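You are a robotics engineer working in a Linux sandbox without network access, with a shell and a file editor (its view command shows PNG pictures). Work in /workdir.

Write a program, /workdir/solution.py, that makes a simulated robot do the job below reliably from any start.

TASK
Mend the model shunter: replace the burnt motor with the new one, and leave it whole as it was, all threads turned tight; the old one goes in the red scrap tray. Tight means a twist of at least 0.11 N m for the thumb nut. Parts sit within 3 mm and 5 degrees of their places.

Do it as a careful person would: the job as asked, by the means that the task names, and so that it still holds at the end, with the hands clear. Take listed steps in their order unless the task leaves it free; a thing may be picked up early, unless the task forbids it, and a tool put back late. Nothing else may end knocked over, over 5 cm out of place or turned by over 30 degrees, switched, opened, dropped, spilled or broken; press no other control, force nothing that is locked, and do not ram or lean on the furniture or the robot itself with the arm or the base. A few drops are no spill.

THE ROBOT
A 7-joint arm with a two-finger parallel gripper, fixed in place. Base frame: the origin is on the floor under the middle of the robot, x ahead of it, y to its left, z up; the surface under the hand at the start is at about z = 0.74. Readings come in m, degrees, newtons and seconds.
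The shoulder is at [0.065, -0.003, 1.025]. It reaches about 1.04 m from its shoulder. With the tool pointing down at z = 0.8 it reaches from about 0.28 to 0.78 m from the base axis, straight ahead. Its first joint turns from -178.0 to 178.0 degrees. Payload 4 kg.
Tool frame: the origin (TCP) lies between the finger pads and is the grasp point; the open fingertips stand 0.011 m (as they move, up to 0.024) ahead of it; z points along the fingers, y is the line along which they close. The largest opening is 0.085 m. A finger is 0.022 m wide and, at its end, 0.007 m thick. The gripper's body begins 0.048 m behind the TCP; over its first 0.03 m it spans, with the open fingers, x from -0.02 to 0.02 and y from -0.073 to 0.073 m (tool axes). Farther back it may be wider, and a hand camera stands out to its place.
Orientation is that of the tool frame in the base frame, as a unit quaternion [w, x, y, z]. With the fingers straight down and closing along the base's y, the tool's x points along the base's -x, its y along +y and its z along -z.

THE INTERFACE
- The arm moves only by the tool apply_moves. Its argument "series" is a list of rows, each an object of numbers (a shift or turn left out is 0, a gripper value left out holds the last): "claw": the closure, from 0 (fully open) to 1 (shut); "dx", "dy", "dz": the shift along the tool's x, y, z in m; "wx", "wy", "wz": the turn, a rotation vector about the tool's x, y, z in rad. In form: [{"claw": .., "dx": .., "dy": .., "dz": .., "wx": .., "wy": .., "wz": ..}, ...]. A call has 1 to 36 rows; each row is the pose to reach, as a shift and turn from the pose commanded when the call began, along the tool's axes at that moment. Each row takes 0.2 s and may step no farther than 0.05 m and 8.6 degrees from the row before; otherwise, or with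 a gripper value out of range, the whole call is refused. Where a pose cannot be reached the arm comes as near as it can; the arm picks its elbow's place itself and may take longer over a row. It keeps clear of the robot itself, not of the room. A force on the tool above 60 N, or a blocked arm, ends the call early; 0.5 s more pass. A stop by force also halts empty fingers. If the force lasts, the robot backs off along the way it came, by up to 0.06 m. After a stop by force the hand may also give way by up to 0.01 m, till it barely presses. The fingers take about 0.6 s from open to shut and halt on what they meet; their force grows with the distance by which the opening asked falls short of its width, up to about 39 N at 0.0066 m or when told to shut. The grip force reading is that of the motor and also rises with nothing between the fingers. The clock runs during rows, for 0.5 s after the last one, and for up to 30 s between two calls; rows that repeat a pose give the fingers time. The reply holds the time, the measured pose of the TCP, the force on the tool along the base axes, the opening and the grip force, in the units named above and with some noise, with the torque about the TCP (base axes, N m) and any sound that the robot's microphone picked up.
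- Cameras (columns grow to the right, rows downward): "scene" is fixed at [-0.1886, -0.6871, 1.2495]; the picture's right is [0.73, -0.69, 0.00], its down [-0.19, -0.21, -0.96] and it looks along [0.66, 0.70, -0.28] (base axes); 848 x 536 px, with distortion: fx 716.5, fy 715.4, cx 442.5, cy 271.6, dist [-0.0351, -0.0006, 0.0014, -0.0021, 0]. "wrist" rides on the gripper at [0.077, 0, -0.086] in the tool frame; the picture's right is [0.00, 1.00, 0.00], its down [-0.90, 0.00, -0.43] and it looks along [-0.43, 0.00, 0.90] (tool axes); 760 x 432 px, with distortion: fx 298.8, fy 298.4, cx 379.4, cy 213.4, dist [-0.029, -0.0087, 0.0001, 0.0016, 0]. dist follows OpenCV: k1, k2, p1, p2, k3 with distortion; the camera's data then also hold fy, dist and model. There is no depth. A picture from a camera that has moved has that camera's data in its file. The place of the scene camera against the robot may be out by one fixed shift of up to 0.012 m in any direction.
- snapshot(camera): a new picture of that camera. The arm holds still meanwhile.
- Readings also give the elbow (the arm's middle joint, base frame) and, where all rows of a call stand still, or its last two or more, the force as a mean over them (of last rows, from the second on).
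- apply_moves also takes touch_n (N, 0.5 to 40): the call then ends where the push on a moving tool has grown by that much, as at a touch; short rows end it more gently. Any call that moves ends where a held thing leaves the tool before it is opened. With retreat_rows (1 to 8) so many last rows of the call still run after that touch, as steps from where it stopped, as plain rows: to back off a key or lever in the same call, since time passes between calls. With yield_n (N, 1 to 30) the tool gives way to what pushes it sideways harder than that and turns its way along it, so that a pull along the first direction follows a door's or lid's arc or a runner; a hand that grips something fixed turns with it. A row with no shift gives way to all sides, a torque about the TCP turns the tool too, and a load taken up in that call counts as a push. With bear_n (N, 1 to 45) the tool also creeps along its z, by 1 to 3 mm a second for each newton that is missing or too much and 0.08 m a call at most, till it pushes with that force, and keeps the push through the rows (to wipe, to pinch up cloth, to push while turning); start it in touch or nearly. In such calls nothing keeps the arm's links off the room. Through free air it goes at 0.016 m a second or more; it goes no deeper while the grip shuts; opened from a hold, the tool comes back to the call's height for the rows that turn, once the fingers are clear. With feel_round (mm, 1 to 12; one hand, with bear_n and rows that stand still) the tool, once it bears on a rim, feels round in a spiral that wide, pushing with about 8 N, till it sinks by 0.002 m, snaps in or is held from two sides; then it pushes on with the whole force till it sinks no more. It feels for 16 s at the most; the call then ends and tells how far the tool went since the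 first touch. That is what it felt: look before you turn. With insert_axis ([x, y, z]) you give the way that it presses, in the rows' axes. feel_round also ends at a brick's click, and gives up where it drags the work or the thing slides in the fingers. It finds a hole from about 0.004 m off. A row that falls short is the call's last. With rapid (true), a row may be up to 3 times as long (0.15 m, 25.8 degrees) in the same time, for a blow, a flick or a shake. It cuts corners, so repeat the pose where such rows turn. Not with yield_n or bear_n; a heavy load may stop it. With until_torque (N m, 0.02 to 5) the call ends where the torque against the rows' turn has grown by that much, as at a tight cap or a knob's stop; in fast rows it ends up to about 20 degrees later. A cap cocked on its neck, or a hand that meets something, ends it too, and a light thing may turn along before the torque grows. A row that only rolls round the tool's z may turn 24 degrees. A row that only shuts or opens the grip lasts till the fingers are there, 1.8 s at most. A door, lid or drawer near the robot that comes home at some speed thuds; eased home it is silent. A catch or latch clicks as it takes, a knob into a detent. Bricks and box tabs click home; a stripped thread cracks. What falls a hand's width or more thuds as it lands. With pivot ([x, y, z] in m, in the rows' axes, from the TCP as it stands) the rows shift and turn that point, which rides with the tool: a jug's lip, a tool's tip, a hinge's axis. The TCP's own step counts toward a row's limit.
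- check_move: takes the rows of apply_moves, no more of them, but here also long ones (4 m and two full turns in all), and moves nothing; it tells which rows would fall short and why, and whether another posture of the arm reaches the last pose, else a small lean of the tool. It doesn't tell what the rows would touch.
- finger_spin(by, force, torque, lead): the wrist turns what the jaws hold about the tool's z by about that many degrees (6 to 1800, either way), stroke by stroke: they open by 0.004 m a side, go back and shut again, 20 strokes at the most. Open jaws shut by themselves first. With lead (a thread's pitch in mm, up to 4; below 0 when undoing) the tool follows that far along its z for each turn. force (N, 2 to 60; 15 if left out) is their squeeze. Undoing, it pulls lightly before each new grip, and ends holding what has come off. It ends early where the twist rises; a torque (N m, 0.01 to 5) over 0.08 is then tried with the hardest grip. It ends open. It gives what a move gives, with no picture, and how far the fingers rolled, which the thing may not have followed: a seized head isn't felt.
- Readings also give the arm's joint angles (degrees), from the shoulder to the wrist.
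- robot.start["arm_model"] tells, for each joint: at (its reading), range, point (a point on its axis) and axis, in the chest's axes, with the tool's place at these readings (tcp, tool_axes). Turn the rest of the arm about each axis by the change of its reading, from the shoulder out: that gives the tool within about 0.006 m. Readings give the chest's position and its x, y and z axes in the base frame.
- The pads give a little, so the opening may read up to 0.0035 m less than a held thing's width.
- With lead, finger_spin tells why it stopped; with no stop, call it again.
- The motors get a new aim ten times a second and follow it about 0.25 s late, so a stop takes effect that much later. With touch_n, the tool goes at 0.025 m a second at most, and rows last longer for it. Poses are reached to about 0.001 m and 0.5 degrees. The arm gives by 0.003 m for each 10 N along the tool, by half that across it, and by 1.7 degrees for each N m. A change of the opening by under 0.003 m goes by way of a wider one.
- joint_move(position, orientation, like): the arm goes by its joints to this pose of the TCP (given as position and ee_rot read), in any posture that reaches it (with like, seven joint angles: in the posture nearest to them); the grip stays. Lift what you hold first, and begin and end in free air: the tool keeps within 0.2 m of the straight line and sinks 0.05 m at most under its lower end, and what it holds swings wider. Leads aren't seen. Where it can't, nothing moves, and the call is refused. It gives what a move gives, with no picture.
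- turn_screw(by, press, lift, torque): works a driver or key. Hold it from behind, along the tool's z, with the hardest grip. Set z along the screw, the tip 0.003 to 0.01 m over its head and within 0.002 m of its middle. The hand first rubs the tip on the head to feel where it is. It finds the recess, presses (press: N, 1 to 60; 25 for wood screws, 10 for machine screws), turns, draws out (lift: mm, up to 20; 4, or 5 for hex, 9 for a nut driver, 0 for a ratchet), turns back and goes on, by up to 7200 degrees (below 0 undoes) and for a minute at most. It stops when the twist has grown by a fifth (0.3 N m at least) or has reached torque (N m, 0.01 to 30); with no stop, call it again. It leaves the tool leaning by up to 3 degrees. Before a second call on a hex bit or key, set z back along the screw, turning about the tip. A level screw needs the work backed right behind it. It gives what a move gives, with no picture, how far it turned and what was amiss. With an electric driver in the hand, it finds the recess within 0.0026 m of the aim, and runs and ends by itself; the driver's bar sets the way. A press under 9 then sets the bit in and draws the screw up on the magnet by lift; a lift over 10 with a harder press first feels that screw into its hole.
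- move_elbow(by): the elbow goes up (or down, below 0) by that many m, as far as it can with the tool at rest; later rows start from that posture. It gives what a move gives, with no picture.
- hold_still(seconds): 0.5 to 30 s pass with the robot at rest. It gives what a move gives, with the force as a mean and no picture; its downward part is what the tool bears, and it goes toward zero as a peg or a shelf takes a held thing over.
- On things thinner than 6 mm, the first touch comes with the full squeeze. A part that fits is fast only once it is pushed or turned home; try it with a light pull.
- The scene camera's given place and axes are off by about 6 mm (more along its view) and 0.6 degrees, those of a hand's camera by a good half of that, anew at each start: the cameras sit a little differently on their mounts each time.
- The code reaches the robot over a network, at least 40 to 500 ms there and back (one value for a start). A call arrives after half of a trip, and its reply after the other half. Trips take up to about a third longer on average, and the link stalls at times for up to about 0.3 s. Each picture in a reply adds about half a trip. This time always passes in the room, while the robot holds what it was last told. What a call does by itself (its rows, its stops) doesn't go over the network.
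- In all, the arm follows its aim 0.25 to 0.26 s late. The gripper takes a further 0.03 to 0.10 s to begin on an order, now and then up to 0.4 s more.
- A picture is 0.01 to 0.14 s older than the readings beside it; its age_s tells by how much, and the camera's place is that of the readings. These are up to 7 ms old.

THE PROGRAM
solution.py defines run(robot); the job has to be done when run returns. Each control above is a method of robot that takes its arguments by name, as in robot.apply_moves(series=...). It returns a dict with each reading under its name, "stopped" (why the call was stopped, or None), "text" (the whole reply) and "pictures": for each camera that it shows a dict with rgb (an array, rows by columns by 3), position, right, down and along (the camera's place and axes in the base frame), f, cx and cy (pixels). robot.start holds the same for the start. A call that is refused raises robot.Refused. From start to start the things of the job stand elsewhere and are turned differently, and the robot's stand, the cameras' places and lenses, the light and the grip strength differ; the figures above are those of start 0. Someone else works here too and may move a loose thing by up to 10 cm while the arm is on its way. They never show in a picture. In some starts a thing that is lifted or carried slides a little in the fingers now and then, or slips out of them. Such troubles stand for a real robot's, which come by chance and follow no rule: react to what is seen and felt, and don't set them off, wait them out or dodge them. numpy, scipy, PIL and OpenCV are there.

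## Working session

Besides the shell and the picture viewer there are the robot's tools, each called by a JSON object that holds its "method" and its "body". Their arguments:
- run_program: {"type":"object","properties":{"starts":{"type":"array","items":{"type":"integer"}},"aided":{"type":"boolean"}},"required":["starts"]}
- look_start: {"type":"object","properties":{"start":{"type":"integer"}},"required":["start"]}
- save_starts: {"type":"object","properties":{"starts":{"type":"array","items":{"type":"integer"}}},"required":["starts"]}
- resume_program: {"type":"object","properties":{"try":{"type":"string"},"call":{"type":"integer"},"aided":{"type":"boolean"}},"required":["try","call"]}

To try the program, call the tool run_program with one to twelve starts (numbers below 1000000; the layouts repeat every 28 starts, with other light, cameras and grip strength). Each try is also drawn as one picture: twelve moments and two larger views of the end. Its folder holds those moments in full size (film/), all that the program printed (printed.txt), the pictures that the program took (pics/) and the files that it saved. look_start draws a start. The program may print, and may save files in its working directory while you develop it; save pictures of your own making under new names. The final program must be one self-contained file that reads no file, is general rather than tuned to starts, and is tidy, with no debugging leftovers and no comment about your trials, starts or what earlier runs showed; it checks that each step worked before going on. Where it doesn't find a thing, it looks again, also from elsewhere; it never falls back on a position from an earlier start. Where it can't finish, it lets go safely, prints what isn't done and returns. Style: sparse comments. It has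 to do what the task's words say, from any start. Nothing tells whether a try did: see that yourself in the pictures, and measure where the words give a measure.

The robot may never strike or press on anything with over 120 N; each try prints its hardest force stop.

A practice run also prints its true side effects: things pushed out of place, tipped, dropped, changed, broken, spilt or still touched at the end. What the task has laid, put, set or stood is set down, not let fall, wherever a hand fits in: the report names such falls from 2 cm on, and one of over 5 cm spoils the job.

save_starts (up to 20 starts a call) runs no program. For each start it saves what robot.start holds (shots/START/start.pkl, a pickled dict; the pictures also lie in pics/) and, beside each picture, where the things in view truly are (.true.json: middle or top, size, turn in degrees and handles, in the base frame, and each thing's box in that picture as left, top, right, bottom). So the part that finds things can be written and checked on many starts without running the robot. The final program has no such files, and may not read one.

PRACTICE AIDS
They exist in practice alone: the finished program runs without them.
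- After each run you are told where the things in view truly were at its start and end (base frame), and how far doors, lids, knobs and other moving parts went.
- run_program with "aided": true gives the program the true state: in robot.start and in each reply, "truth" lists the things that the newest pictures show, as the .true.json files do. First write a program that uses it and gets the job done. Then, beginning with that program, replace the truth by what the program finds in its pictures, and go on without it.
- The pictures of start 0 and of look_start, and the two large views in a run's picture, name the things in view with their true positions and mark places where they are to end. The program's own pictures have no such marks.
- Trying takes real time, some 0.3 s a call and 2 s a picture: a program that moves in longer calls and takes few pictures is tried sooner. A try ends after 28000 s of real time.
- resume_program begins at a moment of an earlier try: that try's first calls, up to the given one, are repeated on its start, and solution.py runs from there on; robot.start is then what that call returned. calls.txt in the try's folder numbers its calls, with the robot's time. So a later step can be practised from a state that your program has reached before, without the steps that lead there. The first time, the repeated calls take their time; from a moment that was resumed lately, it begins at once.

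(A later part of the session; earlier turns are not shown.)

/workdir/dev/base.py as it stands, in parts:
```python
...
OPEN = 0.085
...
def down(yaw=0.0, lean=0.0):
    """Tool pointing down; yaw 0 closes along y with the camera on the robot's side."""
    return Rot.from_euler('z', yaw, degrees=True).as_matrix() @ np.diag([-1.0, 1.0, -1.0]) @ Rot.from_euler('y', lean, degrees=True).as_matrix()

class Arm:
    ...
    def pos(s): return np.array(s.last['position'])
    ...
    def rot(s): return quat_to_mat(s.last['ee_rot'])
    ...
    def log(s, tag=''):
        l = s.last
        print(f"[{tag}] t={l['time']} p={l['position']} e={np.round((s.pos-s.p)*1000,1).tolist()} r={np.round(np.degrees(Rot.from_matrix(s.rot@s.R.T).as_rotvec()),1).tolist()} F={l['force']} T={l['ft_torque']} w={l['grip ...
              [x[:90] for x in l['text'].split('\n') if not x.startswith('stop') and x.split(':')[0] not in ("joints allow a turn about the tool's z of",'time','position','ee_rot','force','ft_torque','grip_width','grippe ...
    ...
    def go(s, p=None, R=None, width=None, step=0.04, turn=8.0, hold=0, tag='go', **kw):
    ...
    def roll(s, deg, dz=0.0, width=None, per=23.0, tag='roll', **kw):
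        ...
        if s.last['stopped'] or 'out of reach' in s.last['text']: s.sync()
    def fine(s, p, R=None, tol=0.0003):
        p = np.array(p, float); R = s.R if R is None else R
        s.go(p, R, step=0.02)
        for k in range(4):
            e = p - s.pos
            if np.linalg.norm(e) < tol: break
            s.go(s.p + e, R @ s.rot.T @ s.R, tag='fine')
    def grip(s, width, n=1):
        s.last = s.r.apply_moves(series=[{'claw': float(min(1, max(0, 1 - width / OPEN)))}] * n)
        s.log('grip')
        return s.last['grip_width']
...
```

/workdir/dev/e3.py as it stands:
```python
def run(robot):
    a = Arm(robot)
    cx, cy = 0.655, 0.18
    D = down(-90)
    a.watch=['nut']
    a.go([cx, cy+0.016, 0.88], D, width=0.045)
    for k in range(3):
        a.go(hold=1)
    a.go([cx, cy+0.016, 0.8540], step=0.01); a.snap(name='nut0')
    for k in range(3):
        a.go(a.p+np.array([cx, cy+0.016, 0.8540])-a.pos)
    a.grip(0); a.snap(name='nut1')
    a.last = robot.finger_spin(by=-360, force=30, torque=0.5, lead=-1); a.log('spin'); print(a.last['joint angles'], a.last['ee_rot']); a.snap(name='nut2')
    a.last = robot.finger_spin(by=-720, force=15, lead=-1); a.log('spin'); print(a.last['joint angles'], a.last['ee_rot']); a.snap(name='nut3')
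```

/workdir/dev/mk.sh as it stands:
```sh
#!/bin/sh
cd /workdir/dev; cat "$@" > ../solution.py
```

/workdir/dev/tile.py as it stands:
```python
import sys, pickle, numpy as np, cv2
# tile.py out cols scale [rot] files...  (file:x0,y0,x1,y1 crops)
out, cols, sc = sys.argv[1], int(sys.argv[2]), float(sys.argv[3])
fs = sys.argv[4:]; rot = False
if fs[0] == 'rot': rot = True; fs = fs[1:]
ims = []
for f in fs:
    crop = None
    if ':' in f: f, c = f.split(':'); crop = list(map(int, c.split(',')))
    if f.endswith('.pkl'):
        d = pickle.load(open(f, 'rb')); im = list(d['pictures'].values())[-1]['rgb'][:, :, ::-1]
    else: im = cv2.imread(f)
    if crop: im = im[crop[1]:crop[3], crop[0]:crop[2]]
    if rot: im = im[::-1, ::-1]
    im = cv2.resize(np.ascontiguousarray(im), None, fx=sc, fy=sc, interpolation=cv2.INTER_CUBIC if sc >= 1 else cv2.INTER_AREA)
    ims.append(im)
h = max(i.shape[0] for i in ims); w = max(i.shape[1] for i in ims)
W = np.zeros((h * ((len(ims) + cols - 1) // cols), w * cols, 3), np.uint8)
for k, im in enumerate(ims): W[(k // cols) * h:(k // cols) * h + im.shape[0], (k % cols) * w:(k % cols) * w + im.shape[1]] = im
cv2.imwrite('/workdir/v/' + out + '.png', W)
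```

View /workdir/v/a.png

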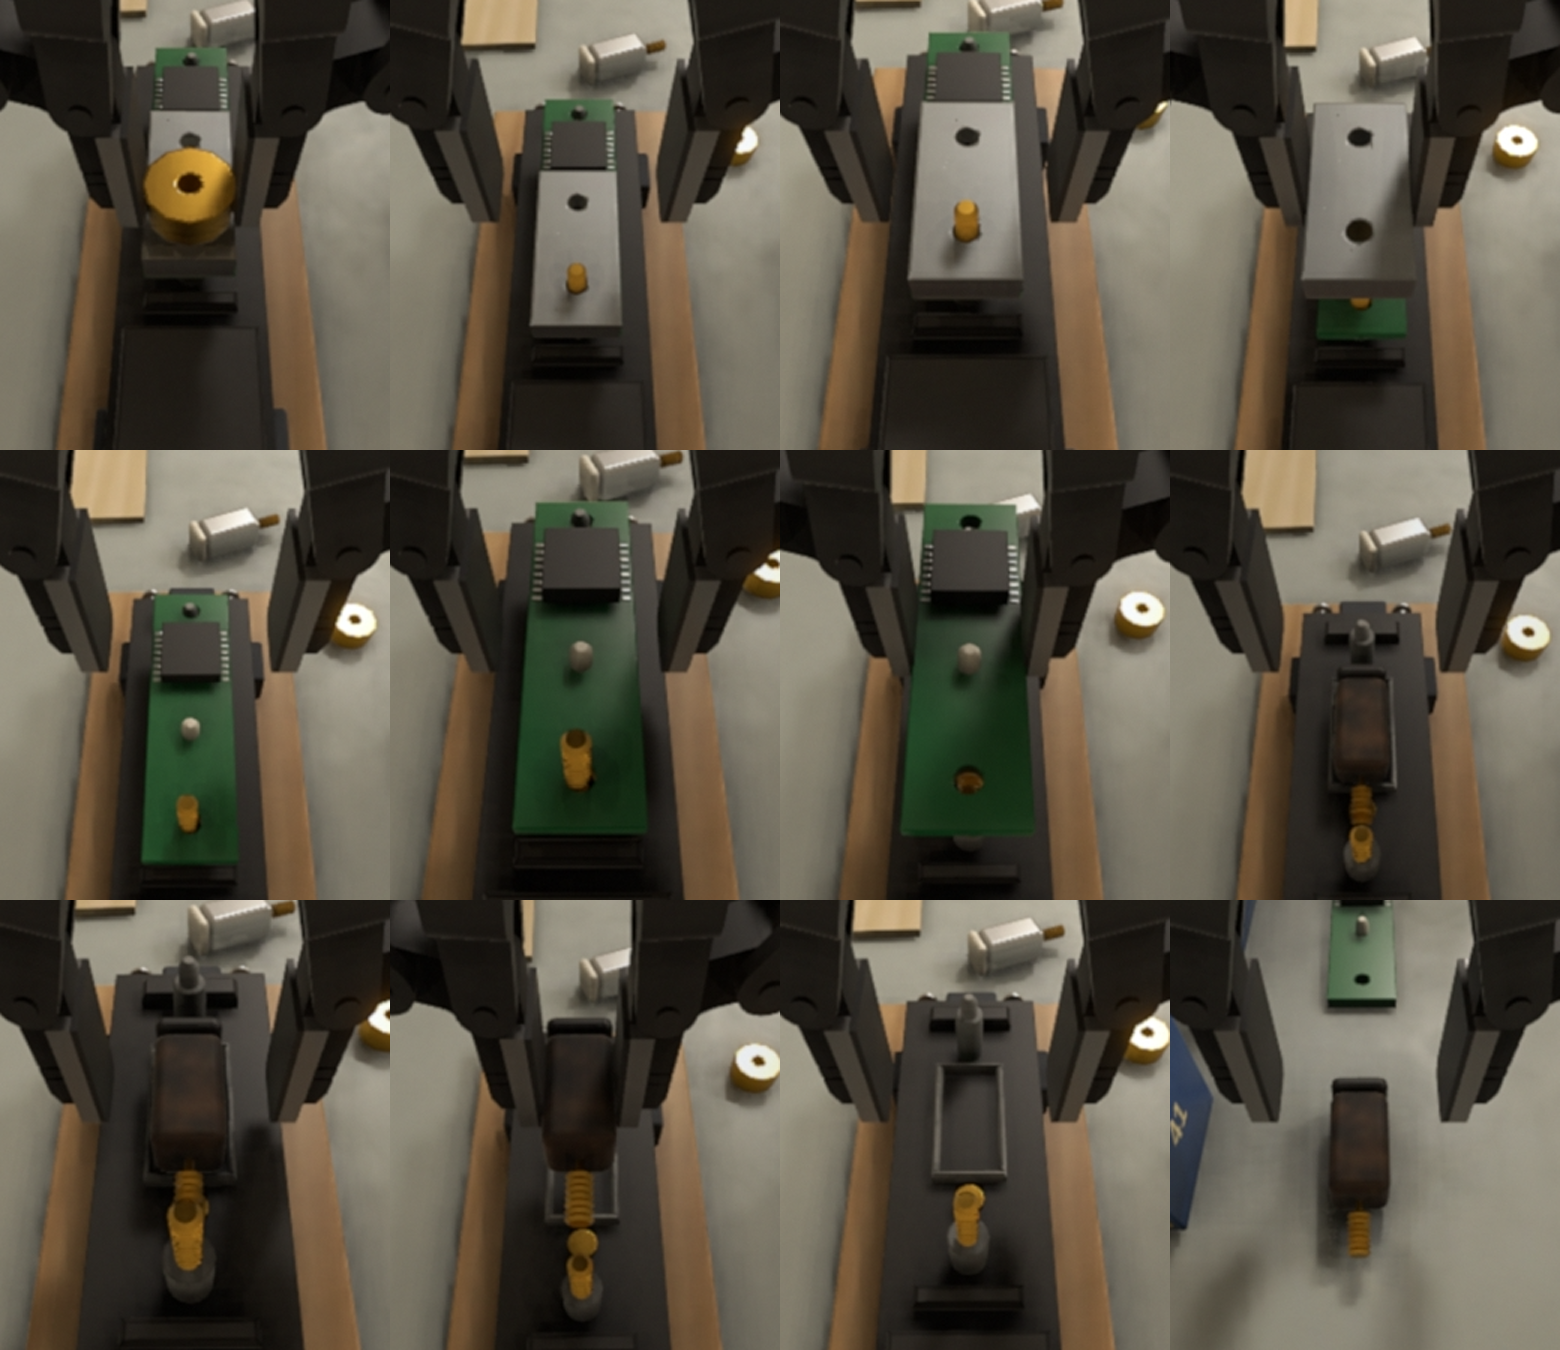

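```bash
cd /workdir/dev; python3 - <<'EOF'
s=open('base.py').read()
s=s.replace("""gf={l['gripper_force']}""","""gf={l['gripper_force']} j={[round(x) for x in l['joint angles']]}""")
s=s.replace("""    def fine(s""","""    def upright(s):
        j = s.last['joint angles']; p = s.pos
        yaw = np.degrees(np.arctan2(-s.R[1,0], -s.R[0,0])); 
        az = np.degrees(np.arctan2(p[1], p[0]-0.06))
        j7 = 180 + yaw - az
        j7 = (j7 + 180) % 360 - 180
        q = Rot.from_matrix(s.R).as_quat()
        s.last = s.r.joint_move(position=[float(x) for x in s.p], orientation=[float(q[3]), float(q[0]), float(q[1]), float(q[2])], like=[az, 45, 0, 65, 0, 70, j7])
        s.log('upright')
    def fine(s""")
s=s.replace("for k in range(4):","for k in range(3):").replace("if np.linalg.norm(e) < tol: break","if np.linalg.norm(e) < tol or np.linalg.norm(e) > 0.003: break")
open('base.py','w').write(s)
EOF
cat > e7.py <<'EOF'
import time
def run(robot):
    t0=time.time()
    a = Arm(robot)
    a.watch=[]
    T={}
    def see(name):
        got=robot.snapshot(camera='wrist')
        pickle.dump({**a.last, **got}, open(f'snap_{name}.pkl', 'wb'))
        for t in got['truth']: T[t['name']]=t
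    def c(n): return np.array(T[n].get('centre', T[n].get('top')))
    for t in robot.start['truth']: T[t['name']]=t
    cx, cy = c('shunter cab')[0], c('shunter cab')[1]-0.061
    D=down(-90)
    print(robot.start['joint angles'])
    a.go([0.55, cy-0.05, 1.08], down(0)); see('ov0')
    a.go([cx-0.03, cy, 0.95], down(0)); see('c0')
    a.go([cx-0.05, cy, 0.92], down(0,-20)); see('c1')
    a.go([cx, cy+0.03, 0.95], D); a.upright(); see('c2')
    a.go([cx, cy+0.09, 0.93], down(-90,-20)); see('c3')
    a.go([cx-0.01, cy, 0.96], down(-180)); see('c4')
    a.go([cx, cy-0.06, 0.95], down(-270)); see('c5')
    a.go([cx, cy-0.12, 0.92], down(-270,-20)); see('c6')
    a.go([cx, cy, 0.95], down(-180)); a.go(a.p, D); a.upright()
    m=c('new motor'); a.go([m[0], m[1], 0.95]); see('mot0'); m=c('new motor'); a.go([m[0], m[1], 0.90]); see('mot1')
    a.go([m[0], m[1], 0.95])
    def put(nm,x,y,z,w,h):
        a.go([a.p[0],a.p[1],h], D); a.go([x,y,h]); see(nm+'_air'); a.go([x,y,z+0.008])
        if a.last['grip_width']<0.01: print('LOST',nm); see(nm+'_lost')
        a.go([x,y,z-0.008], touch_n=2.5, step=0.002, tag='touch'); see(nm+'_set'); a.grip(w); a.go([x,y,z+0.05], step=0.02); see(nm+'_T0'); a.go([x,y,h], width=OPEN); see(nm+'_T1')
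        print('PARK',nm,x,y,{k:(v['centre'],v['yaw'],v['tilt']) for k,v in T.items() if nm[:3] in k})
    def take(nm,y,z,w,h,force=12):
        a.go([cx,cy+y,h],width=w); see(nm+'_0')
        a.fine([cx,cy+y,z],tol=0.0005); see(nm+'_1'); a.grip(0); see(nm+'_2')
        a.go(a.p+[0,0,0.016], step=0.002, touch_n=force, tag='pull')
        if a.last['stopped']: raise SystemExit('stuck')
    take('cab',0.066,0.840,OPEN,0.95); put('cab',cx-0.16,cy+0.25,0.788,OPEN,0.94)
    take('bon',-0.029,0.835,0.065,0.94); put('bon',cx-0.28,cy+0.10,0.783,0.065,0.94)
    a.go([cx,cy+0.016,0.93]); a.upright(); see('in0')
    z=0.854; total=0; off=False
    a.go([cx,cy+0.016,0.88], width=0.04); see('in1')
    a.roll(-60, per=8)
    a.fine([cx,cy+0.016,z],tol=0.0005); p0=a.p.copy()
    for i in range(22):
        a.grip(0); R0=a.rot; z0=a.pos[2]
        late = total>1900
        a.roll(120, dz=0.0003+(0.002 if late else 0), per=[8,12,12,15,15,20,20,24][min(i,7)], until_torque=0.35 if i==0 else 0.12, tag='turn')
        d=np.degrees(Rot.from_matrix(a.rot@R0.T).as_rotvec()[2]); total+=d
        print('TOTAL',total, a.pos[2]-z0)
        if late:
            see(f'nut_e{i}'); print(T['thumb nut'])
            a.go(a.p+[0,0,0.008], step=0.002, touch_n=3, tag='pull')
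            if not a.last['stopped'] and a.pos[2]-z0>0.006: off=True; break
        a.grip(0.04)
        a.go(p0+[0,0,total/360e3], down(-150), turn=8) if late else a.roll(-d, per=[8,12,12,15,15,20,20,24][min(i,7)])
    if not off: return
    see('nut_2'); put('nut',cx-0.13,cy-0.04,0.7645,0.045,0.89)
    take('wei',0,0.8425,0.045,0.89,5); put('wei',cx-0.13,cy+0.08,0.7655,0.045,0.89)
    take('cir',-0.025,0.835,0.045,0.89,5); put('cir',cx-0.22,cy-0.09,0.7645,0.045,0.89)
    take('bur',-0.034,0.824,0.04,0.89,5); put('bur',cx-0.30,cy-0.09,0.772,0.04,0.89)
    a.go([cx,cy-0.01,0.89]); see('bare0'); a.go([cx,cy-0.02,0.865]); see('bare1')
    a.go([cx-0.02,cy-0.02,0.88],down(0,-10)); see('bare2'); a.go([cx-0.05,cy-0.02,0.85],down(0,-30)); see('bare3')
    a.go([cx,cy,0.92],D); a.go([cx,cy,0.90],down(-180)); see('bare4'); a.go([cx,cy-0.03,0.88],down(-270)); see('bare5')
    a.go([cx,cy,0.95],down(-180)); a.go(a.p,D)
    for nm,k,h in (('nut','thumb nut',0.83),('wei','ballast weight',0.83),('cir','circuit board',0.84),('bur','burnt motor',0.84),('bon','long bonnet',0.89),('cab','shunter cab',0.89)):
        p=c(k); a.go([p[0],p[1],0.93]); a.go([p[0],p[1],h+0.02],down(-30)); see(nm+'_S0'); a.go([p[0],p[1],h+0.03],down(-130)); a.go([p[0],p[1],h+0.03],down(-210)); see(nm+'_S1'); a.go([p[0],p[1],0.93],D)
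    print('real',time.time()-t0)
EOF
./mk.sh base.py e7.py
```

```text
(no output)
```

{"method": "run_program", "body": {"starts": [0,3,7], "aided": true}}

```text
start 0: the program ran to its end; ended at 387 s after 280 calls; force stops 0; side effects: none; picture: runs/011_start0/film.png
truly, at the start (base frame, m): new motor middle [0.631, -0.103, 0.756], turned 124.0 degrees; long bonnet middle [0.655, 0.101, 0.824], turned -90.0 degrees; shunter cab middle [0.655, 0.191, 0.829], turned -90.0 degrees; red scrap tray top [0.695, 0.392, 0.744], turned -76.0 degrees
truly, at the end (base frame, m): new motor middle [0.631, -0.103, 0.756], turned 124.0 degrees; circuit board middle [0.436, 0.04, 0.746], turned -90.0 degrees; ballast weight middle [0.523, 0.209, 0.745], turned -90.0 degrees; long bonnet middle [0.375, 0.228, 0.772], turned -90.0 degrees; thumb nut middle [0.526, 0.09, 0.746], turned -142.0 degrees; shunter cab middle [0.495, 0.374, 0.777], turned -90.0 degrees; burnt motor middle [0.355, 0.045, 0.75], turned -90.0 degrees; red scrap tray top [0.695, 0.392, 0.744], turned -76.0 degrees; scrap tray middle [0.695, 0.392, 0.752], turned -76.0 degrees; shunter chassis middle [0.655, 0.129, 0.798], turned -90.0 degrees; service cradle middle [0.655, 0.13, 0.762], turned -90.0 degrees; shunter leaflet middle [0.888, 0.211, 0.873], turned -88.0 degrees
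-0.03] w=0.0852 gf=0.1 j=[-39, 14, -55, 122, 15, 51, 65]  []
[go] t=347.1 p=[0.3548, 0.0442, 0.8594] e=[-0.2, -0.8, -0.6] r=[0.2, 0.2, 0.3] F=[0.6, -1.2, 0.5] T=[-0.02, 0.0, -0.04] w=0.0852 gf=0.0 j=[-37, 30, -60, 127, 38, 44, 101]  []
[go] t=350.4 p=[0.3543, 0.0455, 0.8709] e=[-0.7, 0.5, 0.9] r=[0.3, 0.1, 0.1] F=[-0.1, 0.0, -0.3] T=[0.01, 0.01, 0.0] w=0.0852 gf=0.0 j=[-19, 18, -33, 127, 16, 39, 25]  []
[go] t=353.2 p=[0.3548, 0.0446, 0.8699] e=[-0.2, -0.4, -0.1] r=[0.5, -0.0, 0.1] F=[-0.1, -0.4, -0.1] T=[-0.02, 0.0, 0.0] w=0.0852 gf=0.0 j=[-4, 16, -14, 128, 6, 37, -44]  []
[go] t=357.2 p=[0.355, 0.0449, 0.9305] e=[0.0, -0.1, 0.5] r=[-0.0, 0.2, 0.3] F=[-0.5, 0.3, -0.2] T=[-0.03, -0.03, -0.01] w=0.0852 gf=0.1 j=[-28, 12, -42, 121, 10, 51, 70]  []
[go] t=359.5 p=[0.3761, 0.2261, 0.9297] e=[1.1, -1.9, -0.3] r=[0.2, 0.0, 0.0] F=[0.2, -0.5, -0.2] T=[0.02, 0.02, 0.0] w=0.0852 gf=0.1 j=[5, 24, -41, 106, 19, 56, 36]  []
[go] t=362.5 p=[0.3744, 0.2274, 0.9099] e=[-0.6, -0.6, -0.1] r=[0.1, 0.1, 0.2] F=[-0.4, -0.3, -0.2] T=[-0.03, -0.02, -0.02] w=0.0852 gf=0.1 j=[-4, 32, -57, 108, 31, 57, 83]  []
[go] t=365.8 p=[0.3744, 0.227, 0.9207] e=[-0.6, -1.0, 0.7] r=[0.4, 0.2, -0.3] F=[-0.8, 0.2, 0.1] T=[0.01, -0.02, -0.04] w=0.0852 gf=0.1 j=[13, 22, -30, 108, 13, 54, 1]  []
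[go] t=368.8 p=[0.375, 0.2273, 0.9209] e=[0.0, -0.7, 0.9] r=[0.2, -0.1, -0.3] F=[0.5, 0.7, 0.3] T=[-0.04, 0.02, 0.02] w=0.0852 gf=0.0 j=[28, 20, -10, 108, 4, 52, -70]  []
[go] t=372.7 p=[0.3739, 0.2276, 0.9309] e=[-1.1, -0.4, 0.9] r=[0.2, 0.0, -0.2] F=[0.6, 0.2, -0.5] T=[0.01, 0.0, 0.01] w=0.0852 gf=0.0 j=[6, 24, -40, 106, 18, 56, 36]  []
[go] t=374.3 p=[0.4925, 0.3756, 0.9271] e=[-2.5, 1.6, -2.9] r=[-0.1, 0.1, 0.0] F=[-1.3, 0.1, -0.8] T=[-0.01, -0.04, -0.02] w=0.0852 gf=0.0 j=[25, 46, -34, 67, 24, 74, 33]  []
[go] t=376.5 p=[0.4935, 0.3744, 0.911] e=[-1.5, 0.4, 1.0] r=[0.2, -0.1, 0.1] F=[0.7, 0.2, -0.6] T=[0.0, -0.03, -0.01] w=0.0852 gf=0.0 j=[19, 50, -48, 69, 36, 75, 86]  []
[go] t=379.9 p=[0.4945, 0.3731, 0.9216] e=[-0.5, -0.9, 1.6] r=[0.3, -0.0, -0.3] F=[-0.5, -1.2, 0.6] T=[0.0, 0.02, 0.0] w=0.0852 gf=0.1 j=[28, 44, -25, 69, 18, 71, -3]  []
[go] t=382.6 p=[0.4944, 0.3738, 0.9212] e=[-0.6, -0.2, 1.2] r=[0.3, 0.2, -0.3] F=[-0.6, -0.8, -0.5] T=[0.0, -0.01, -0.01] w=0.0852 gf=0.1 j=[38, 42, -5, 69, 3, 69, -73]  []
[go] t=386.5 p=[0.4942, 0.3723, 0.9309] e=[-0.8, -1.7, 0.9] r=[0.2, 0.0, 0.1] F=[-0.8, -0.4, -1.1] T=[0.04, -0.07, 0.0] w=0.0852 gf=0.0 j=[24, 45, -34, 67, 24, 74, 34]  []
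real 396.1303460597992

start 3: the program ran to its end; ended at 500 s after 277 calls; force stops 0; side effects: none; picture: runs/011_start3/film.png
truly, at the start (base frame, m): new motor middle [0.68, -0.102, 0.75], turned -10.0 degrees; long bonnet middle [0.705, 0.051, 0.824], turned -90.0 degrees; shunter cab middle [0.705, 0.141, 0.829], turned -90.0 degrees; red scrap tray top [0.79, 0.397, 0.744], turned -110.0 degrees
truly, at the end (base frame, m): new motor middle [0.68, -0.102, 0.75], turned -10.0 degrees; circuit board middle [0.485, -0.009, 0.746], turned -90.0 degrees; ballast weight middle [0.574, 0.159, 0.745], turned -89.0 degrees; long bonnet middle [0.425, 0.182, 0.772], turned -90.0 degrees; thumb nut middle [0.575, 0.039, 0.746], turned -143.0 degrees; shunter cab middle [0.545, 0.324, 0.777], turned -90.0 degrees; burnt motor middle [0.404, -0.003, 0.75], turned -90.0 degrees; red scrap tray top [0.79, 0.397, 0.744], turned -110.0 degrees; scrap tray middle [0.79, 0.397, 0.752], turned -110.0 degrees; shunter chassis middle [0.705, 0.08, 0.798], turned -90.0 degrees; service cradle middle [0.705, 0.08, 0.762], turned -90.0 degrees
=[0.0, -0.01, 0.0] w=0.0853 gf=0.1 j=[-37, 19, -46, 114, 17, 53, 72]  []
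[go] t=454.3 p=[0.4045, -0.0036, 0.8593] e=[0.5, -0.6, -0.7] r=[0.2, 0.4, 0.3] F=[0.1, 0.2, 0.0] T=[0.02, 0.0, -0.02] w=0.0853 gf=0.0 j=[-40, 33, -56, 119, 38, 47, 112]  []
[go] t=458.4 p=[0.4045, -0.0035, 0.8698] e=[0.5, -0.5, -0.2] r=[-0.0, 0.1, 0.1] F=[0.0, -0.7, 0.1] T=[-0.02, -0.02, 0.03] w=0.0853 gf=0.0 j=[-22, 23, -28, 119, 16, 42, 34]  []
[go] t=461.5 p=[0.4041, -0.0037, 0.8706] e=[0.1, -0.7, 0.6] r=[0.4, -0.1, 0.2] F=[-0.8, -0.2, -0.3] T=[0.01, 0.05, -0.01] w=0.0853 gf=0.2 j=[-6, 20, -7, 120, 3, 40, -32]  []
[go] t=466.3 p=[0.4042, -0.0035, 0.9298] e=[0.2, -0.5, -0.2] r=[-0.2, 0.1, 0.1] F=[0.1, -0.3, -0.4] T=[0.02, 0.02, -0.05] w=0.0853 gf=0.0 j=[-31, 17, -38, 114, 14, 53, 76]  []
[go] t=468.2 p=[0.4263, 0.184, 0.9294] e=[1.3, 2.0, -0.6] r=[-0.3, 0.2, -0.0] F=[0.4, -0.7, 0.4] T=[0.01, -0.01, -0.01] w=0.0853 gf=0.0 j=[0, 26, -37, 102, 18, 58, 45]  []
[go] t=470.7 p=[0.4252, 0.182, 0.9112] e=[0.2, 0.0, 1.2] r=[0.2, -0.2, 0.2] F=[0.2, -0.3, 0.4] T=[0.03, 0.02, 0.0] w=0.0853 gf=0.2 j=[-10, 33, -54, 104, 31, 58, 94]  []
[go] t=474.8 p=[0.4253, 0.1822, 0.9205] e=[0.3, 0.2, 0.5] r=[0.2, 0.1, -0.0] F=[0.4, 0.9, 0.1] T=[0.0, 0.01, 0.0] w=0.0853 gf=0.1 j=[7, 24, -27, 104, 13, 55, 11]  []
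[go] t=478.0 p=[0.4253, 0.1821, 0.92] e=[0.3, 0.1, 0.0] r=[0.2, -0.1, 0.3] F=[0.0, 0.3, -0.1] T=[0.05, -0.01, -0.03] w=0.0853 gf=0.0 j=[21, 22, -7, 105, 3, 54, -59]  []
[go] t=482.7 p=[0.4253, 0.1821, 0.9297] e=[0.3, 0.1, -0.3] r=[0.2, -0.1, 0.2] F=[0.1, -0.3, -0.5] T=[0.01, 0.02, 0.0] w=0.0853 gf=0.0 j=[-1, 26, -37, 103, 18, 57, 46]  []
[go] t=484.8 p=[0.5434, 0.3259, 0.9279] e=[-1.6, 1.9, -2.1] r=[0.2, 0.0, -0.0] F=[-0.7, -0.1, -0.4] T=[-0.01, -0.01, 0.02] w=0.0853 gf=0.0 j=[19, 46, -32, 65, 23, 75, 41]  []
[go] t=487.3 p=[0.5447, 0.3243, 0.9099] e=[-0.3, 0.3, -0.1] r=[0.2, -0.1, 0.1] F=[0.0, 0.1, 1.0] T=[0.06, 0.0, 0.03] w=0.0853 gf=0.1 j=[13, 51, -46, 66, 35, 76, 94]  []
[go] t=491.6 p=[0.5446, 0.3235, 0.9201] e=[-0.4, -0.5, 0.1] r=[0.3, -0.0, 0.2] F=[0.5, 0.1, -1.0] T=[0.01, -0.04, -0.03] w=0.0853 gf=0.1 j=[23, 45, -22, 66, 16, 72, 6]  []
[go] t=494.8 p=[0.5449, 0.3239, 0.9203] e=[-0.1, -0.1, 0.3] r=[-0.0, -0.0, -0.0] F=[-0.4, 0.5, 0.1] T=[-0.03, 0.0, 0.02] w=0.0853 gf=0.1 j=[32, 43, -3, 66, 2, 71, -65]  []
[go] t=499.5 p=[0.545, 0.3243, 0.9297] e=[0.0, 0.3, -0.3] r=[0.3, -0.0, 0.3] F=[0.2, -0.8, 0.4] T=[-0.01, 0.0, -0.01] w=0.0853 gf=0.2 j=[19, 46, -32, 65, 23, 75, 42]  []
real 449.8670563697815

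start 7: the program crashed; ended at 7 s after 8 calls; force stops 0; side effects: none; picture: runs/011_start7/film.png
truly, at the start (base frame, m): new motor middle [0.693, -0.178, 0.756], turned -68.0 degrees; long bonnet middle [0.705, 0.051, 0.824], turned -90.0 degrees; shunter cab middle [0.705, 0.141, 0.829], turned -90.0 degrees; red scrap tray top [0.734, 0.313, 0.744], turned -101.0 degrees; shunter chassis middle [0.705, 0.08, 0.798], turned -90.0 degrees; service cradle middle [0.705, 0.08, 0.762], turned -90.0 degrees
truly, at the end (base frame, m): new motor middle [0.693, -0.178, 0.756], turned -68.0 degrees; long bonnet middle [0.705, 0.051, 0.824], turned -90.0 degrees; shunter cab middle [0.705, 0.141, 0.829], turned -90.0 degrees; shunter chassis middle [0.705, 0.08, 0.798], turned -90.0 degrees; service cradle middle [0.705, 0.08, 0.762], turned -90.0 degrees; shunter leaflet middle [0.952, 0.027, 0.873], turned -87.0 degrees; scrap tray middle [0.734, 0.313, 0.752], turned -101.0 degrees; spares board middle [0.748, -0.208, 0.743], turned -85.0 degrees
[127.8, -43.3, 83.2, 80.5, 44.1, 101.5, 143.8]
[go] t=1.2 p=[0.55, 0.0295, 1.08] e=[0.0, -0.5, 0.0] r=[-0.1, 0.2, -0.1] F=[-0.6, -0.3, 0.9] T=[0.03, 0.03, 0.0] w=0.0852 gf=0.1 j=[145, -47, 92, 70, 48, 103, 141]  []
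[go] t=2.9 p=[0.6774, 0.0779, 0.9524] e=[2.4, -2.1, 2.4] r=[0.0, 0.1, 0.0] F=[-0.5, 0.2, 0.2] T=[0.0, -0.01, 0.0] w=0.0852 gf=0.0 j=[163, -64, 103, 52, 62, 97, 146]  []
[go] t=4.2 p=[0.6572, 0.077, 0.92] e=[2.2, -3.0, 0.0] r=[-0.2, -0.0, 0.1] F=[-0.2, -0.4, -0.4] T=[0.0, 0.03, 0.05] w=0.0852 gf=0.0 j=[149, -56, 102, 90, 73, 68, 123]  []
[go] t=7.3 p=[0.7047, 0.1092, 0.9494] e=[-0.3, -0.8, -0.6] r=[0.1, 0.1, -0.2] F=[0.3, 0.2, -0.7] T=[-0.01, -0.01, -0.01] w=0.0852 gf=0.0 j=[172, -62, 117, 40, 52, 95, 63]  []
Traceback (most recent call last):
  File "solution.py", line 110, in run
    a.go([cx, cy+0.03, 0.95], D); a.upright(); see('c2')
                                  ~~~~~~~~~^^
  File "solution.py", line 67, in upright
    s.last = s.r.joint_move(position=[float(x) for x in s.p], orientation=[float(q[3]), float(q[0]), float(q[1]), float(q[2])], like=[az, 45, 0, 65, 0, 70, j7])
             ~~~~~~~~~~~~~~^^^^^^^^^^^^^^^^^^^^^^^^^^^^^^^^^^^^^^^^^^^^^^^^^^^^^^^^^^^^^^^^^^^^^^^^^^^^^^^^^^^^^^^^^^^^^^^^^^^^^^^^^^^^^^^^^^^^^^^^^^^^^^^^^^^^^
Refused: it found no way there; nothing moved
```

```bash
cd /workdir/runs; ls; for r in 011* 012* 013*; do echo == $r; grep -E '^(TOTAL 2|PARK|LOST|real|\{)' $r/printed.txt | cut -c1-200; done
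```

```text
003_start1
004_start1
005_start1
006_start1
007_start1
008_start1
009_start1
010_start1
011_start0
011_start3
011_start7
== 011_start0
PARK cab 0.495 0.38 {'shunter cab': ([0.495, 0.374, 0.777], -90.0, 0)}
PARK bon 0.375 0.23 {'long bonnet': ([0.375, 0.228, 0.772], -90.0, 0)}
TOTAL 240.4710206319179 0.00029999999999996696
TOTAL 2042.7462752275305 0.00039999999999995595
{'name': 'thumb nut', 'centre': [0.655, 0.146, 0.84], 'size': [0.026, 0.026, 0.012], 'yaw': 158.0, 'tilt': 0, 'foot_top_z': [0.834, 0.846]}
TOTAL 2162.6787022081917 0.0030999999999999917
{'name': 'thumb nut', 'centre': [0.655, 0.145, 0.843], 'size': [0.026, 0.026, 0.012], 'yaw': -82.0, 'tilt': 0, 'foot_top_z': [0.837, 0.849]}
PARK nut 0.525 0.09 {'thumb nut': ([0.526, 0.09, 0.746], -142.0, 0)}
PARK wei 0.525 0.21000000000000002 {'ballast weight': ([0.523, 0.209, 0.745], -90.0, 0)}
PARK cir 0.43500000000000005 0.04000000000000001 {'circuit board': ([0.436, 0.04, 0.746], -90.0, 0)}
PARK bur 0.35500000000000004 0.04000000000000001 {'burnt motor': ([0.355, 0.045, 0.75], -90.0, 0)}
real 396.1303460597992
== 011_start3
PARK cab 0.5449999999999999 0.32999999999999996 {'shunter cab': ([0.545, 0.324, 0.777], -90.0, 0)}
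PARK bon 0.42499999999999993 0.18 {'long bonnet': ([0.425, 0.182, 0.772], -90.0, 0)}
TOTAL 240.6207963357673 0.0
TOTAL 2042.4816886418503 0.000500000000000056
{'name': 'thumb nut', 'centre': [0.705, 0.096, 0.84], 'size': [0.026, 0.026, 0.012], 'yaw': 156.0, 'tilt': 0, 'foot_top_z': [0.834, 0.846]}
TOTAL 2162.6658628428145 0.0029000000000000137
{'name': 'thumb nut', 'centre': [0.705, 0.095, 0.843], 'size': [0.026, 0.026, 0.012], 'yaw': -83.0, 'tilt': 0, 'foot_top_z': [0.837, 0.849]}
PARK nut 0.575 0.03999999999999999 {'thumb nut': ([0.575, 0.039, 0.746], -143.0, 0)}
PARK wei 0.575 0.15999999999999998 {'ballast weight': ([0.574, 0.159, 0.745], -89.0, 0)}
PARK cir 0.485 -0.010000000000000009 {'circuit board': ([0.485, -0.009, 0.746], -90.0, 0)}
PARK bur 0.40499999999999997 -0.010000000000000009 {'burnt motor': ([0.404, -0.003, 0.75], -90.0, 0)}
real 449.8670563697815
== 011_start7
== 012*
== 013*grep: 012*/printed.txt: No such file or directory
grep: 013*/printed.txt: No such file or directory
```

```bash
cd /workdir; python3 -c "
import pickle,numpy as np
for s in range(28):
    d=pickle.load(open(f'shots/{s}/start.pkl','rb')); print(s,d['joint angles'],d['elbow'],d['ee_rot'],d['arm_model']['point'][0])
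"; grep -E '^\[(upright|turn)' runs/011_start0/printed.txt | cut -c1-200 | sed 's/ p=\[[^]]*\]//; s/ gf=[0-9.]*//' | awk 'NR<10 || NR>18';  grep -E '^\[(upright|turn)' runs/011_start3/printed.txt | cut -c1-200 | sed 's/ p=\[[^]]*\]//; s/ gf=[0-9.]*//' | awk 'NR<7 || NR>18'
```

```text
0 [59.8, 16.6, -2.9, 83.8, 0.8, 79.7, 117.3] [0.1253, 0.1027, 1.4283] [0.0, 0.0, 1.0, 0.0] [0.06, 0.0, -0.1284]
1 [-25.1, 24.2, -63.5, 88.4, 21.8, 81.0, 140.2] [0.208, -0.0771, 1.4106] [0.0, 0.0, 1.0, 0.0] [0.06, 0.0, -0.1284]
2 [-8.5, 13.3, 30.4, 78.8, -6.7, 89.7, -141.7] [0.1577, -0.024, 1.4302] [0.0, 0.0, 1.0, 0.0] [0.06, 0.0, -0.1284]
3 [-35.5, 13.0, 9.2, 85.4, -2.1, 81.7, -135.2] [0.134, -0.0595, 1.4345] [0.0, 0.0, 1.0, 0.0] [0.06, 0.0, -0.1284]
4 [50.0, 16.4, -0.8, 90.3, 0.2, 73.3, 129.1] [0.1361, 0.0861, 1.4275] [0.0, 0.0, 1.0, 0.0] [0.06, 0.0, -0.1284]
5 [3.9, 16.6, 31.5, 80.4, -8.6, 85.4, -152.7] [0.1842, 0.0016, 1.4266] [0.0, -0.001, 1.0, 0.0] [0.06, 0.0, -0.1284]
6 [31.6, 13.5, -6.7, 79.2, 1.5, 87.3, 141.8] [0.1441, 0.0452, 1.4372] [0.0, 0.0, 1.0, 0.0] [0.06, 0.0, -0.1284]
7 [127.8, -43.3, 83.2, 80.5, 44.1, 101.5, 143.8] [0.2426, -0.2183, 1.336] [0.001, 0.0, 1.0, 0.0] [0.06, 0.0, -0.1284]
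8 [125.6, -36.9, 81.4, 84.0, 37.1, 99.9, 141.1] [0.2127, -0.194, 1.3667] [0.0, 0.0, 1.0, 0.0] [0.06, 0.0, -0.1284]
9 [-33.1, 24.0, -65.5, 86.3, 21.9, 83.7, 147.1] [0.1931, -0.1004, 1.411] [0.0, 0.0, 1.0, 0.0] [0.06, 0.0, -0.1284]
10 [-0.3, 13.8, 38.2, 84.2, -8.5, 84.9, -141.6] [0.1614, -0.0066, 1.434] [0.0, 0.0, 1.0, 0.0] [0.06, 0.0, -0.1284]
11 [-46.3, 39.4, -92.5, 85.1, 39.6, 95.3, 137.5] [0.2338, -0.199, 1.3519] [0.0, 0.0, 1.0, 0.0] [0.06, 0.0, -0.1284]
12 [2.6, 28.4, 40.1, 79.0, -18.2, 79.0, -142.5] [0.2617, 0.0012, 1.3937] [0.001, 0.0, 1.0, 0.0] [0.06, 0.0, -0.1284]
13 [127.8, -40.6, 87.1, 89.1, 40.6, 92.5, 140.5] [0.2341, -0.2065, 1.3479] [0.001, 0.0, 1.0, 0.0] [0.06, 0.0, -0.1284]
14 [-23.4, 26.2, 24.7, 70.0, -10.7, 85.9, -133.4] [0.2318, -0.0804, 1.4026] [0.0, 0.0, 1.0, 0.0] [0.06, 0.0, -0.1284]
15 [19.9, 16.4, 44.9, 94.7, -12.0, 73.9, -152.8] [0.1766, 0.0333, 1.4273] [0.0, 0.0, 1.0, 0.0] [0.06, 0.0, -0.1284]
16 [29.0, 26.2, -10.3, 72.2, 4.6, 81.9, 141.1] [0.2251, 0.0849, 1.4026] [0.001, 0.0, 1.0, 0.001] [0.06, 0.0, -0.1284]
17 [-28.9, 25.8, -72.5, 78.9, 24.6, 92.5, 139.4] [0.2114, -0.0942, 1.4084] [0.0, 0.0, 1.0, 0.0] [0.06, 0.0, -0.1284]
18 [-2.4, 12.6, 27.3, 80.2, -5.8, 88.5, -150.7] [0.1514, -0.0114, 1.4342] [0.0, 0.0, 1.0, 0.0] [0.06, 0.0, -0.1284]
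19 [-17.1, 13.9, 29.7, 78.0, -6.8, 89.9, -133.9] [0.1551, -0.038, 1.4338] [0.0, 0.0, 1.0, 0.0] [0.06, 0.0, -0.1284]
20 [51.2, 14.8, 1.2, 83.0, -0.3, 82.2, 130.1] [0.1318, 0.0806, 1.4321] [0.0, 0.0, 1.0, 0.0] [0.06, 0.0, -0.1284]
21 [54.2, 15.8, -0.9, 85.5, 0.3, 78.7, 124.8] [0.1297, 0.0909, 1.4301] [0.0, 0.0, 1.0, 0.0] [0.06, 0.0, -0.1284]
22 [-26.2, 26.6, 20.9, 74.1, -9.3, 80.9, -133.4] [0.2266, -0.0898, 1.4019] [0.0, -0.001, 1.0, 0.0] [0.06, 0.0, -0.1284]
23 [19.4, 19.6, -20.0, 73.6, 6.6, 87.8, 141.4] [0.1937, 0.0405, 1.4218] [0.0, 0.0, 1.0, 0.0] [0.06, 0.0, -0.1284]
24 [32.7, 28.1, -9.0, 73.1, 4.3, 79.1, 138.5] [0.2284, 0.1037, 1.3957] [0.0, 0.0, 1.0, 0.0] [0.06, 0.0, -0.1284]
25 [52.8, 33.2, 91.0, 88.9, -33.2, 91.4, -142.5] [0.2111, 0.1819, 1.3731] [0.001, -0.001, 1.0, 0.0] [0.06, 0.0, -0.1284]
26 [-30.6, 24.9, -69.6, 81.6, 23.2, 89.3, 142.6] [0.2017, -0.0972, 1.4075] [0.0, -0.001, 1.0, 0.0] [0.06, 0.0, -0.1284]
27 [29.7, 26.7, -11.4, 74.0, 5.1, 79.8, 139.2] [0.2285, 0.0892, 1.3999] [0.0, 0.0, 1.0, 0.0] [0.06, 0.0, -0.1284]
[upright] t=11.9 e=[0.3, -0.5, 0.1] r=[0.0, 0.0, -0.0] F=[0.5, 0.8, -0.5] T=[0.01, -0.03, -0.01] w=0.085 j=[19, 47, 11, 53, -8, 80, 79]  []
[upright] t=27.9 e=[0.6, 0.0, 0.5] r=[-0.0, -0.0, -0.1] F=[0.4, 0.3, 0.0] T=[0.04, 0.01, -0.02] w=0.085 j=[16, 46, 9, 56, -6, 79, 81]  []
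[upright] t=78.0 e=[0.0, -0.2, 0.2] r=[-0.1, 0.1, 0.0] F=[-0.1, 0.0, 0.0] T=[-0.01, -0.02, -0.01] w=0.0847 j=[16, 47, 5, 57, -4, 77, 78]  []
[turn] t=89.9 e=[0.3, 0.2, 0.1] r=[-0.3, -0.1, 0.2] F=[0.8, -1.2, 0.7] T=[-0.02, 0.07, 0.02] w=0.026 j=[9, 52, -10, 62, 9, 67, 131]  []
[turn] t=98.2 e=[0.4, 0.1, 0.3] r=[-0.1, 0.1, 0.2] F=[0.5, 0.2, 0.7] T=[0.01, -0.04, 0.03] w=0.026 j=[9, 52, -10, 62, 8, 67, 131]  []
[turn] t=105.5 e=[-0.9, 0.3, 0.6] r=[-0.1, 0.2, 0.1] F=[-2.9, 0.4, 0.7] T=[-0.17, 0.07, -0.01] w=0.0259 j=[9, 52, -11, 62, 9, 68, 130]  []
[turn] t=112.7 e=[1.0, -0.1, -0.1] r=[-0.2, 0.0, 0.0] F=[-0.7, 0.7, -0.7] T=[-0.12, -0.03, 0.0] w=0.0262 j=[-10, 67, -68, 61, 59, 84, 104]  []
[turn] t=119.2 e=[-0.1, 0.4, 1.1] r=[-0.0, -0.0, 0.1] F=[1.6, 1.4, 2.3] T=[-0.08, -0.01, -0.01] w=0.0261 j=[-10, 67, -68, 61, 58, 84, 105]  []
[turn] t=125.7 e=[0.6, 0.0, 0.5] r=[-0.0, 0.1, 0.2] F=[-0.7, 0.3, -0.6] T=[0.01, 0.05, -0.01] w=0.026 j=[-10, 68, -70, 61, 60, 85, 104]  []
[turn] t=187.9 e=[0.3, 0.1, 0.3] r=[-0.3, 0.0, 0.3] F=[0.5, 1.1, -0.4] T=[-0.06, -0.01, 0.02] w=0.0252 j=[-6, 60, -50, 61, 42, 76, 110]  []
[turn] t=195.1 e=[-0.3, 0.2, -2.3] r=[-0.1, 0.0, -0.1] F=[-0.5, 1.2, -5.2] T=[0.01, 0.0, 0.03] w=0.0255 j=[-2, 56, -39, 61, 33, 73, 114]  []
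[turn] t=205.2 e=[0.3, -0.5, 1.2] r=[0.2, -0.2, 0.1] F=[-0.3, 0.0, -1.1] T=[-0.01, -0.01, -0.04] w=0.0257 j=[-8, 62, -58, 62, 50, 79, 109]  []
[upright] t=28.8 e=[0.3, -0.3, 0.5] r=[0.1, 0.1, -0.2] F=[0.7, 0.2, 0.7] T=[0.03, -0.01, -0.01] w=0.085 j=[10, 38, -2, 75, 9, 54, 134]  []
[upright] t=51.8 e=[-0.2, -0.1, -0.3] r=[0.0, -0.2, -0.2] F=[-0.4, -0.3, 0.2] T=[0.01, -0.03, 0.03] w=0.085 j=[12, 53, 15, 41, -12, 87, 88]  []
[upright] t=119.5 e=[-0.6, 0.1, 0.0] r=[-0.1, 0.1, 0.1] F=[0.5, -0.5, 0.3] T=[-0.01, 0.0, 0.0] w=0.0854 j=[12, 54, 12, 42, -10, 85, 86]  []
[turn] t=131.1 e=[-0.2, 0.3, 0.6] r=[-0.3, -0.0, 0.3] F=[-0.6, -0.1, 2.4] T=[0.0, 0.02, 0.01] w=0.0259 j=[8, 57, 0, 50, 0, 73, 142]  []
[turn] t=140.7 e=[-0.9, 0.6, -0.5] r=[0.1, 0.1, 0.3] F=[-2.6, 2.3, 0.0] T=[-0.02, 0.0, -0.01] w=0.0259 j=[8, 57, 0, 50, 0, 73, 142]  []
[turn] t=149.5 e=[-0.2, 0.3, 0.0] r=[-0.1, -0.2, 0.2] F=[2.8, 0.1, 0.3] T=[-0.12, -0.06, 0.0] w=0.0261 j=[8, 56, 0, 51, 0, 73, 141]  []
[turn] t=252.2 e=[0.4, 0.0, -0.3] r=[-0.1, 0.2, 0.3] F=[-2.5, -1.2, 1.8] T=[-0.05, 0.03, 0.0] w=0.0258 j=[0, 59, -22, 49, 20, 76, 131]  []
[turn] t=260.1 e=[-0.2, -0.2, -2.6] r=[0.1, 0.2, -0.1] F=[-0.1, 1.8, -2.9] T=[0.02, 0.05, -0.03] w=0.0258 j=[-1, 59, -25, 49, 22, 76, 129]  []
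[turn] t=271.7 e=[0.5, -1.2, 1.0] r=[0.4, 0.0, 0.2] F=[-0.3, 1.9, 0.2] T=[0.06, 0.01, 0.0] w=0.0256 j=[-8, 65, -52, 48, 45, 82, 122]  []
```

```bash
cd /workdir; python3 -c "
import pickle,numpy as np
from scipy.spatial.transform import Rotation as Rot
for s in range(0,28,2):
    d=pickle.load(open(f'shots/{s}/start.pkl','rb')); w=d['pictures']['wrist']; q=d['ee_rot']; R=Rot.from_quat(q[1:]+q[:1]).as_matrix()
    print(s,np.round(R.T@(w['position']-d['position']),4),np.round(R.T@w['along'],3),np.round(R.T@w['right'],3),w['f'],w['cx'],w['cy'],w['dist'],w['rgb'].shape,w['model'], w['rgb'].reshape(-1,3).mean(0).round())
"; cd dev; R=../runs/011_start0; python3 tile.py a 4 1.3 rot $R/snap_{c2,c3,c5,c6,cab_air,bon_air,mot1,cab_T1}.pkl:230,0,530,432
```

```text
0 [ 0.0775 -0.0003 -0.0856] [-0.43  -0.001  0.903] [0.    1.    0.001] 298.8 379.4 213.4 [-0.029  -0.0087  0.0001  0.0016  0.    ] (432, 760, 3) radial [131. 113.  99.]
2 [ 0.0769 -0.0008 -0.0855] [-0.432  0.     0.902] [0.001 1.    0.   ] 298.8 379.4 213.4 [-0.029  -0.0087  0.0001  0.0016  0.    ] (432, 760, 3) radial [121. 110.  97.]
4 [ 0.0778 -0.0006 -0.0855] [-0.432 -0.     0.902] [0.001 1.    0.   ] 298.8 379.4 213.4 [-0.029  -0.0087  0.0001  0.0016  0.    ] (432, 760, 3) radial [133. 128. 111.]
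6 [ 0.0762  0.0007 -0.0857] [-0.432  0.001  0.902] [ 0.001  1.    -0.001] 298.8 379.4 213.4 [-0.029  -0.0087  0.0001  0.0016  0.    ] (432, 760, 3) radial [113. 103.  86.]
8 [ 0.0764  0.0002 -0.0855] [-0.432  0.002  0.902] [ 0.001  1.    -0.001] 298.8 379.4 213.4 [-0.029  -0.0087  0.0001  0.0016  0.    ] (432, 760, 3) radial [105.  98.  83.]
10 [ 0.0768 -0.0007 -0.0855] [-0.431 -0.     0.903] [0. 1. 0.] 298.8 379.4 213.4 [-0.029  -0.0087  0.0001  0.0016  0.    ] (432, 760, 3) radial [132. 126. 112.]
12 [ 0.0774  0.0002 -0.0858] [-0.428 -0.     0.904] [0.001 1.    0.001] 298.8 379.4 213.4 [-0.029  -0.0087  0.0001  0.0016  0.    ] (432, 760, 3) radial [134. 129. 114.]
14 [ 0.0766  0.0006 -0.0857] [-0.429  0.     0.903] [0.001 1.    0.   ] 298.8 379.4 213.4 [-0.029  -0.0087  0.0001  0.0016  0.    ] (432, 760, 3) radial [122. 114.  99.]
16 [ 0.0774  0.0005 -0.0856] [-0.429 -0.001  0.903] [-0.     1.     0.001] 298.8 379.4 213.4 [-0.029  -0.0087  0.0001  0.0016  0.    ] (432, 760, 3) radial [128. 119. 101.]
18 [ 0.0774 -0.0006 -0.0856] [-0.429  0.001  0.903] [ 0.001  1.    -0.001] 298.8 379.4 213.4 [-0.029  -0.0087  0.0001  0.0016  0.    ] (432, 760, 3) radial [133. 123. 107.]
20 [ 0.0772 -0.0006 -0.0854] [-0.432  0.001  0.902] [ 0.001  1.    -0.   ] 298.8 379.4 213.4 [-0.029  -0.0087  0.0001  0.0016  0.    ] (432, 760, 3) radial [122. 117. 104.]
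22 [ 0.077   0.001  -0.0855] [-0.429 -0.001  0.903] [-0.001  1.     0.   ] 298.8 379.4 213.4 [-0.029  -0.0087  0.0001  0.0016  0.    ] (432, 760, 3) radial [111. 107.  96.]
24 [ 0.0764 -0.0007 -0.0856] [-0.431  0.001  0.903] [ 0.     1.    -0.001] 298.8 379.4 213.4 [-0.029  -0.0087  0.0001  0.0016  0.    ] (432, 760, 3) radial [154. 140. 122.]
26 [ 0.0776  0.0005 -0.0856] [-0.43  -0.001  0.903] [-0.001  1.     0.001] 298.8 379.4 213.4 [-0.029  -0.0087  0.0001  0.0016  0.    ] (432, 760, 3) radial [106. 102.  87.]
```

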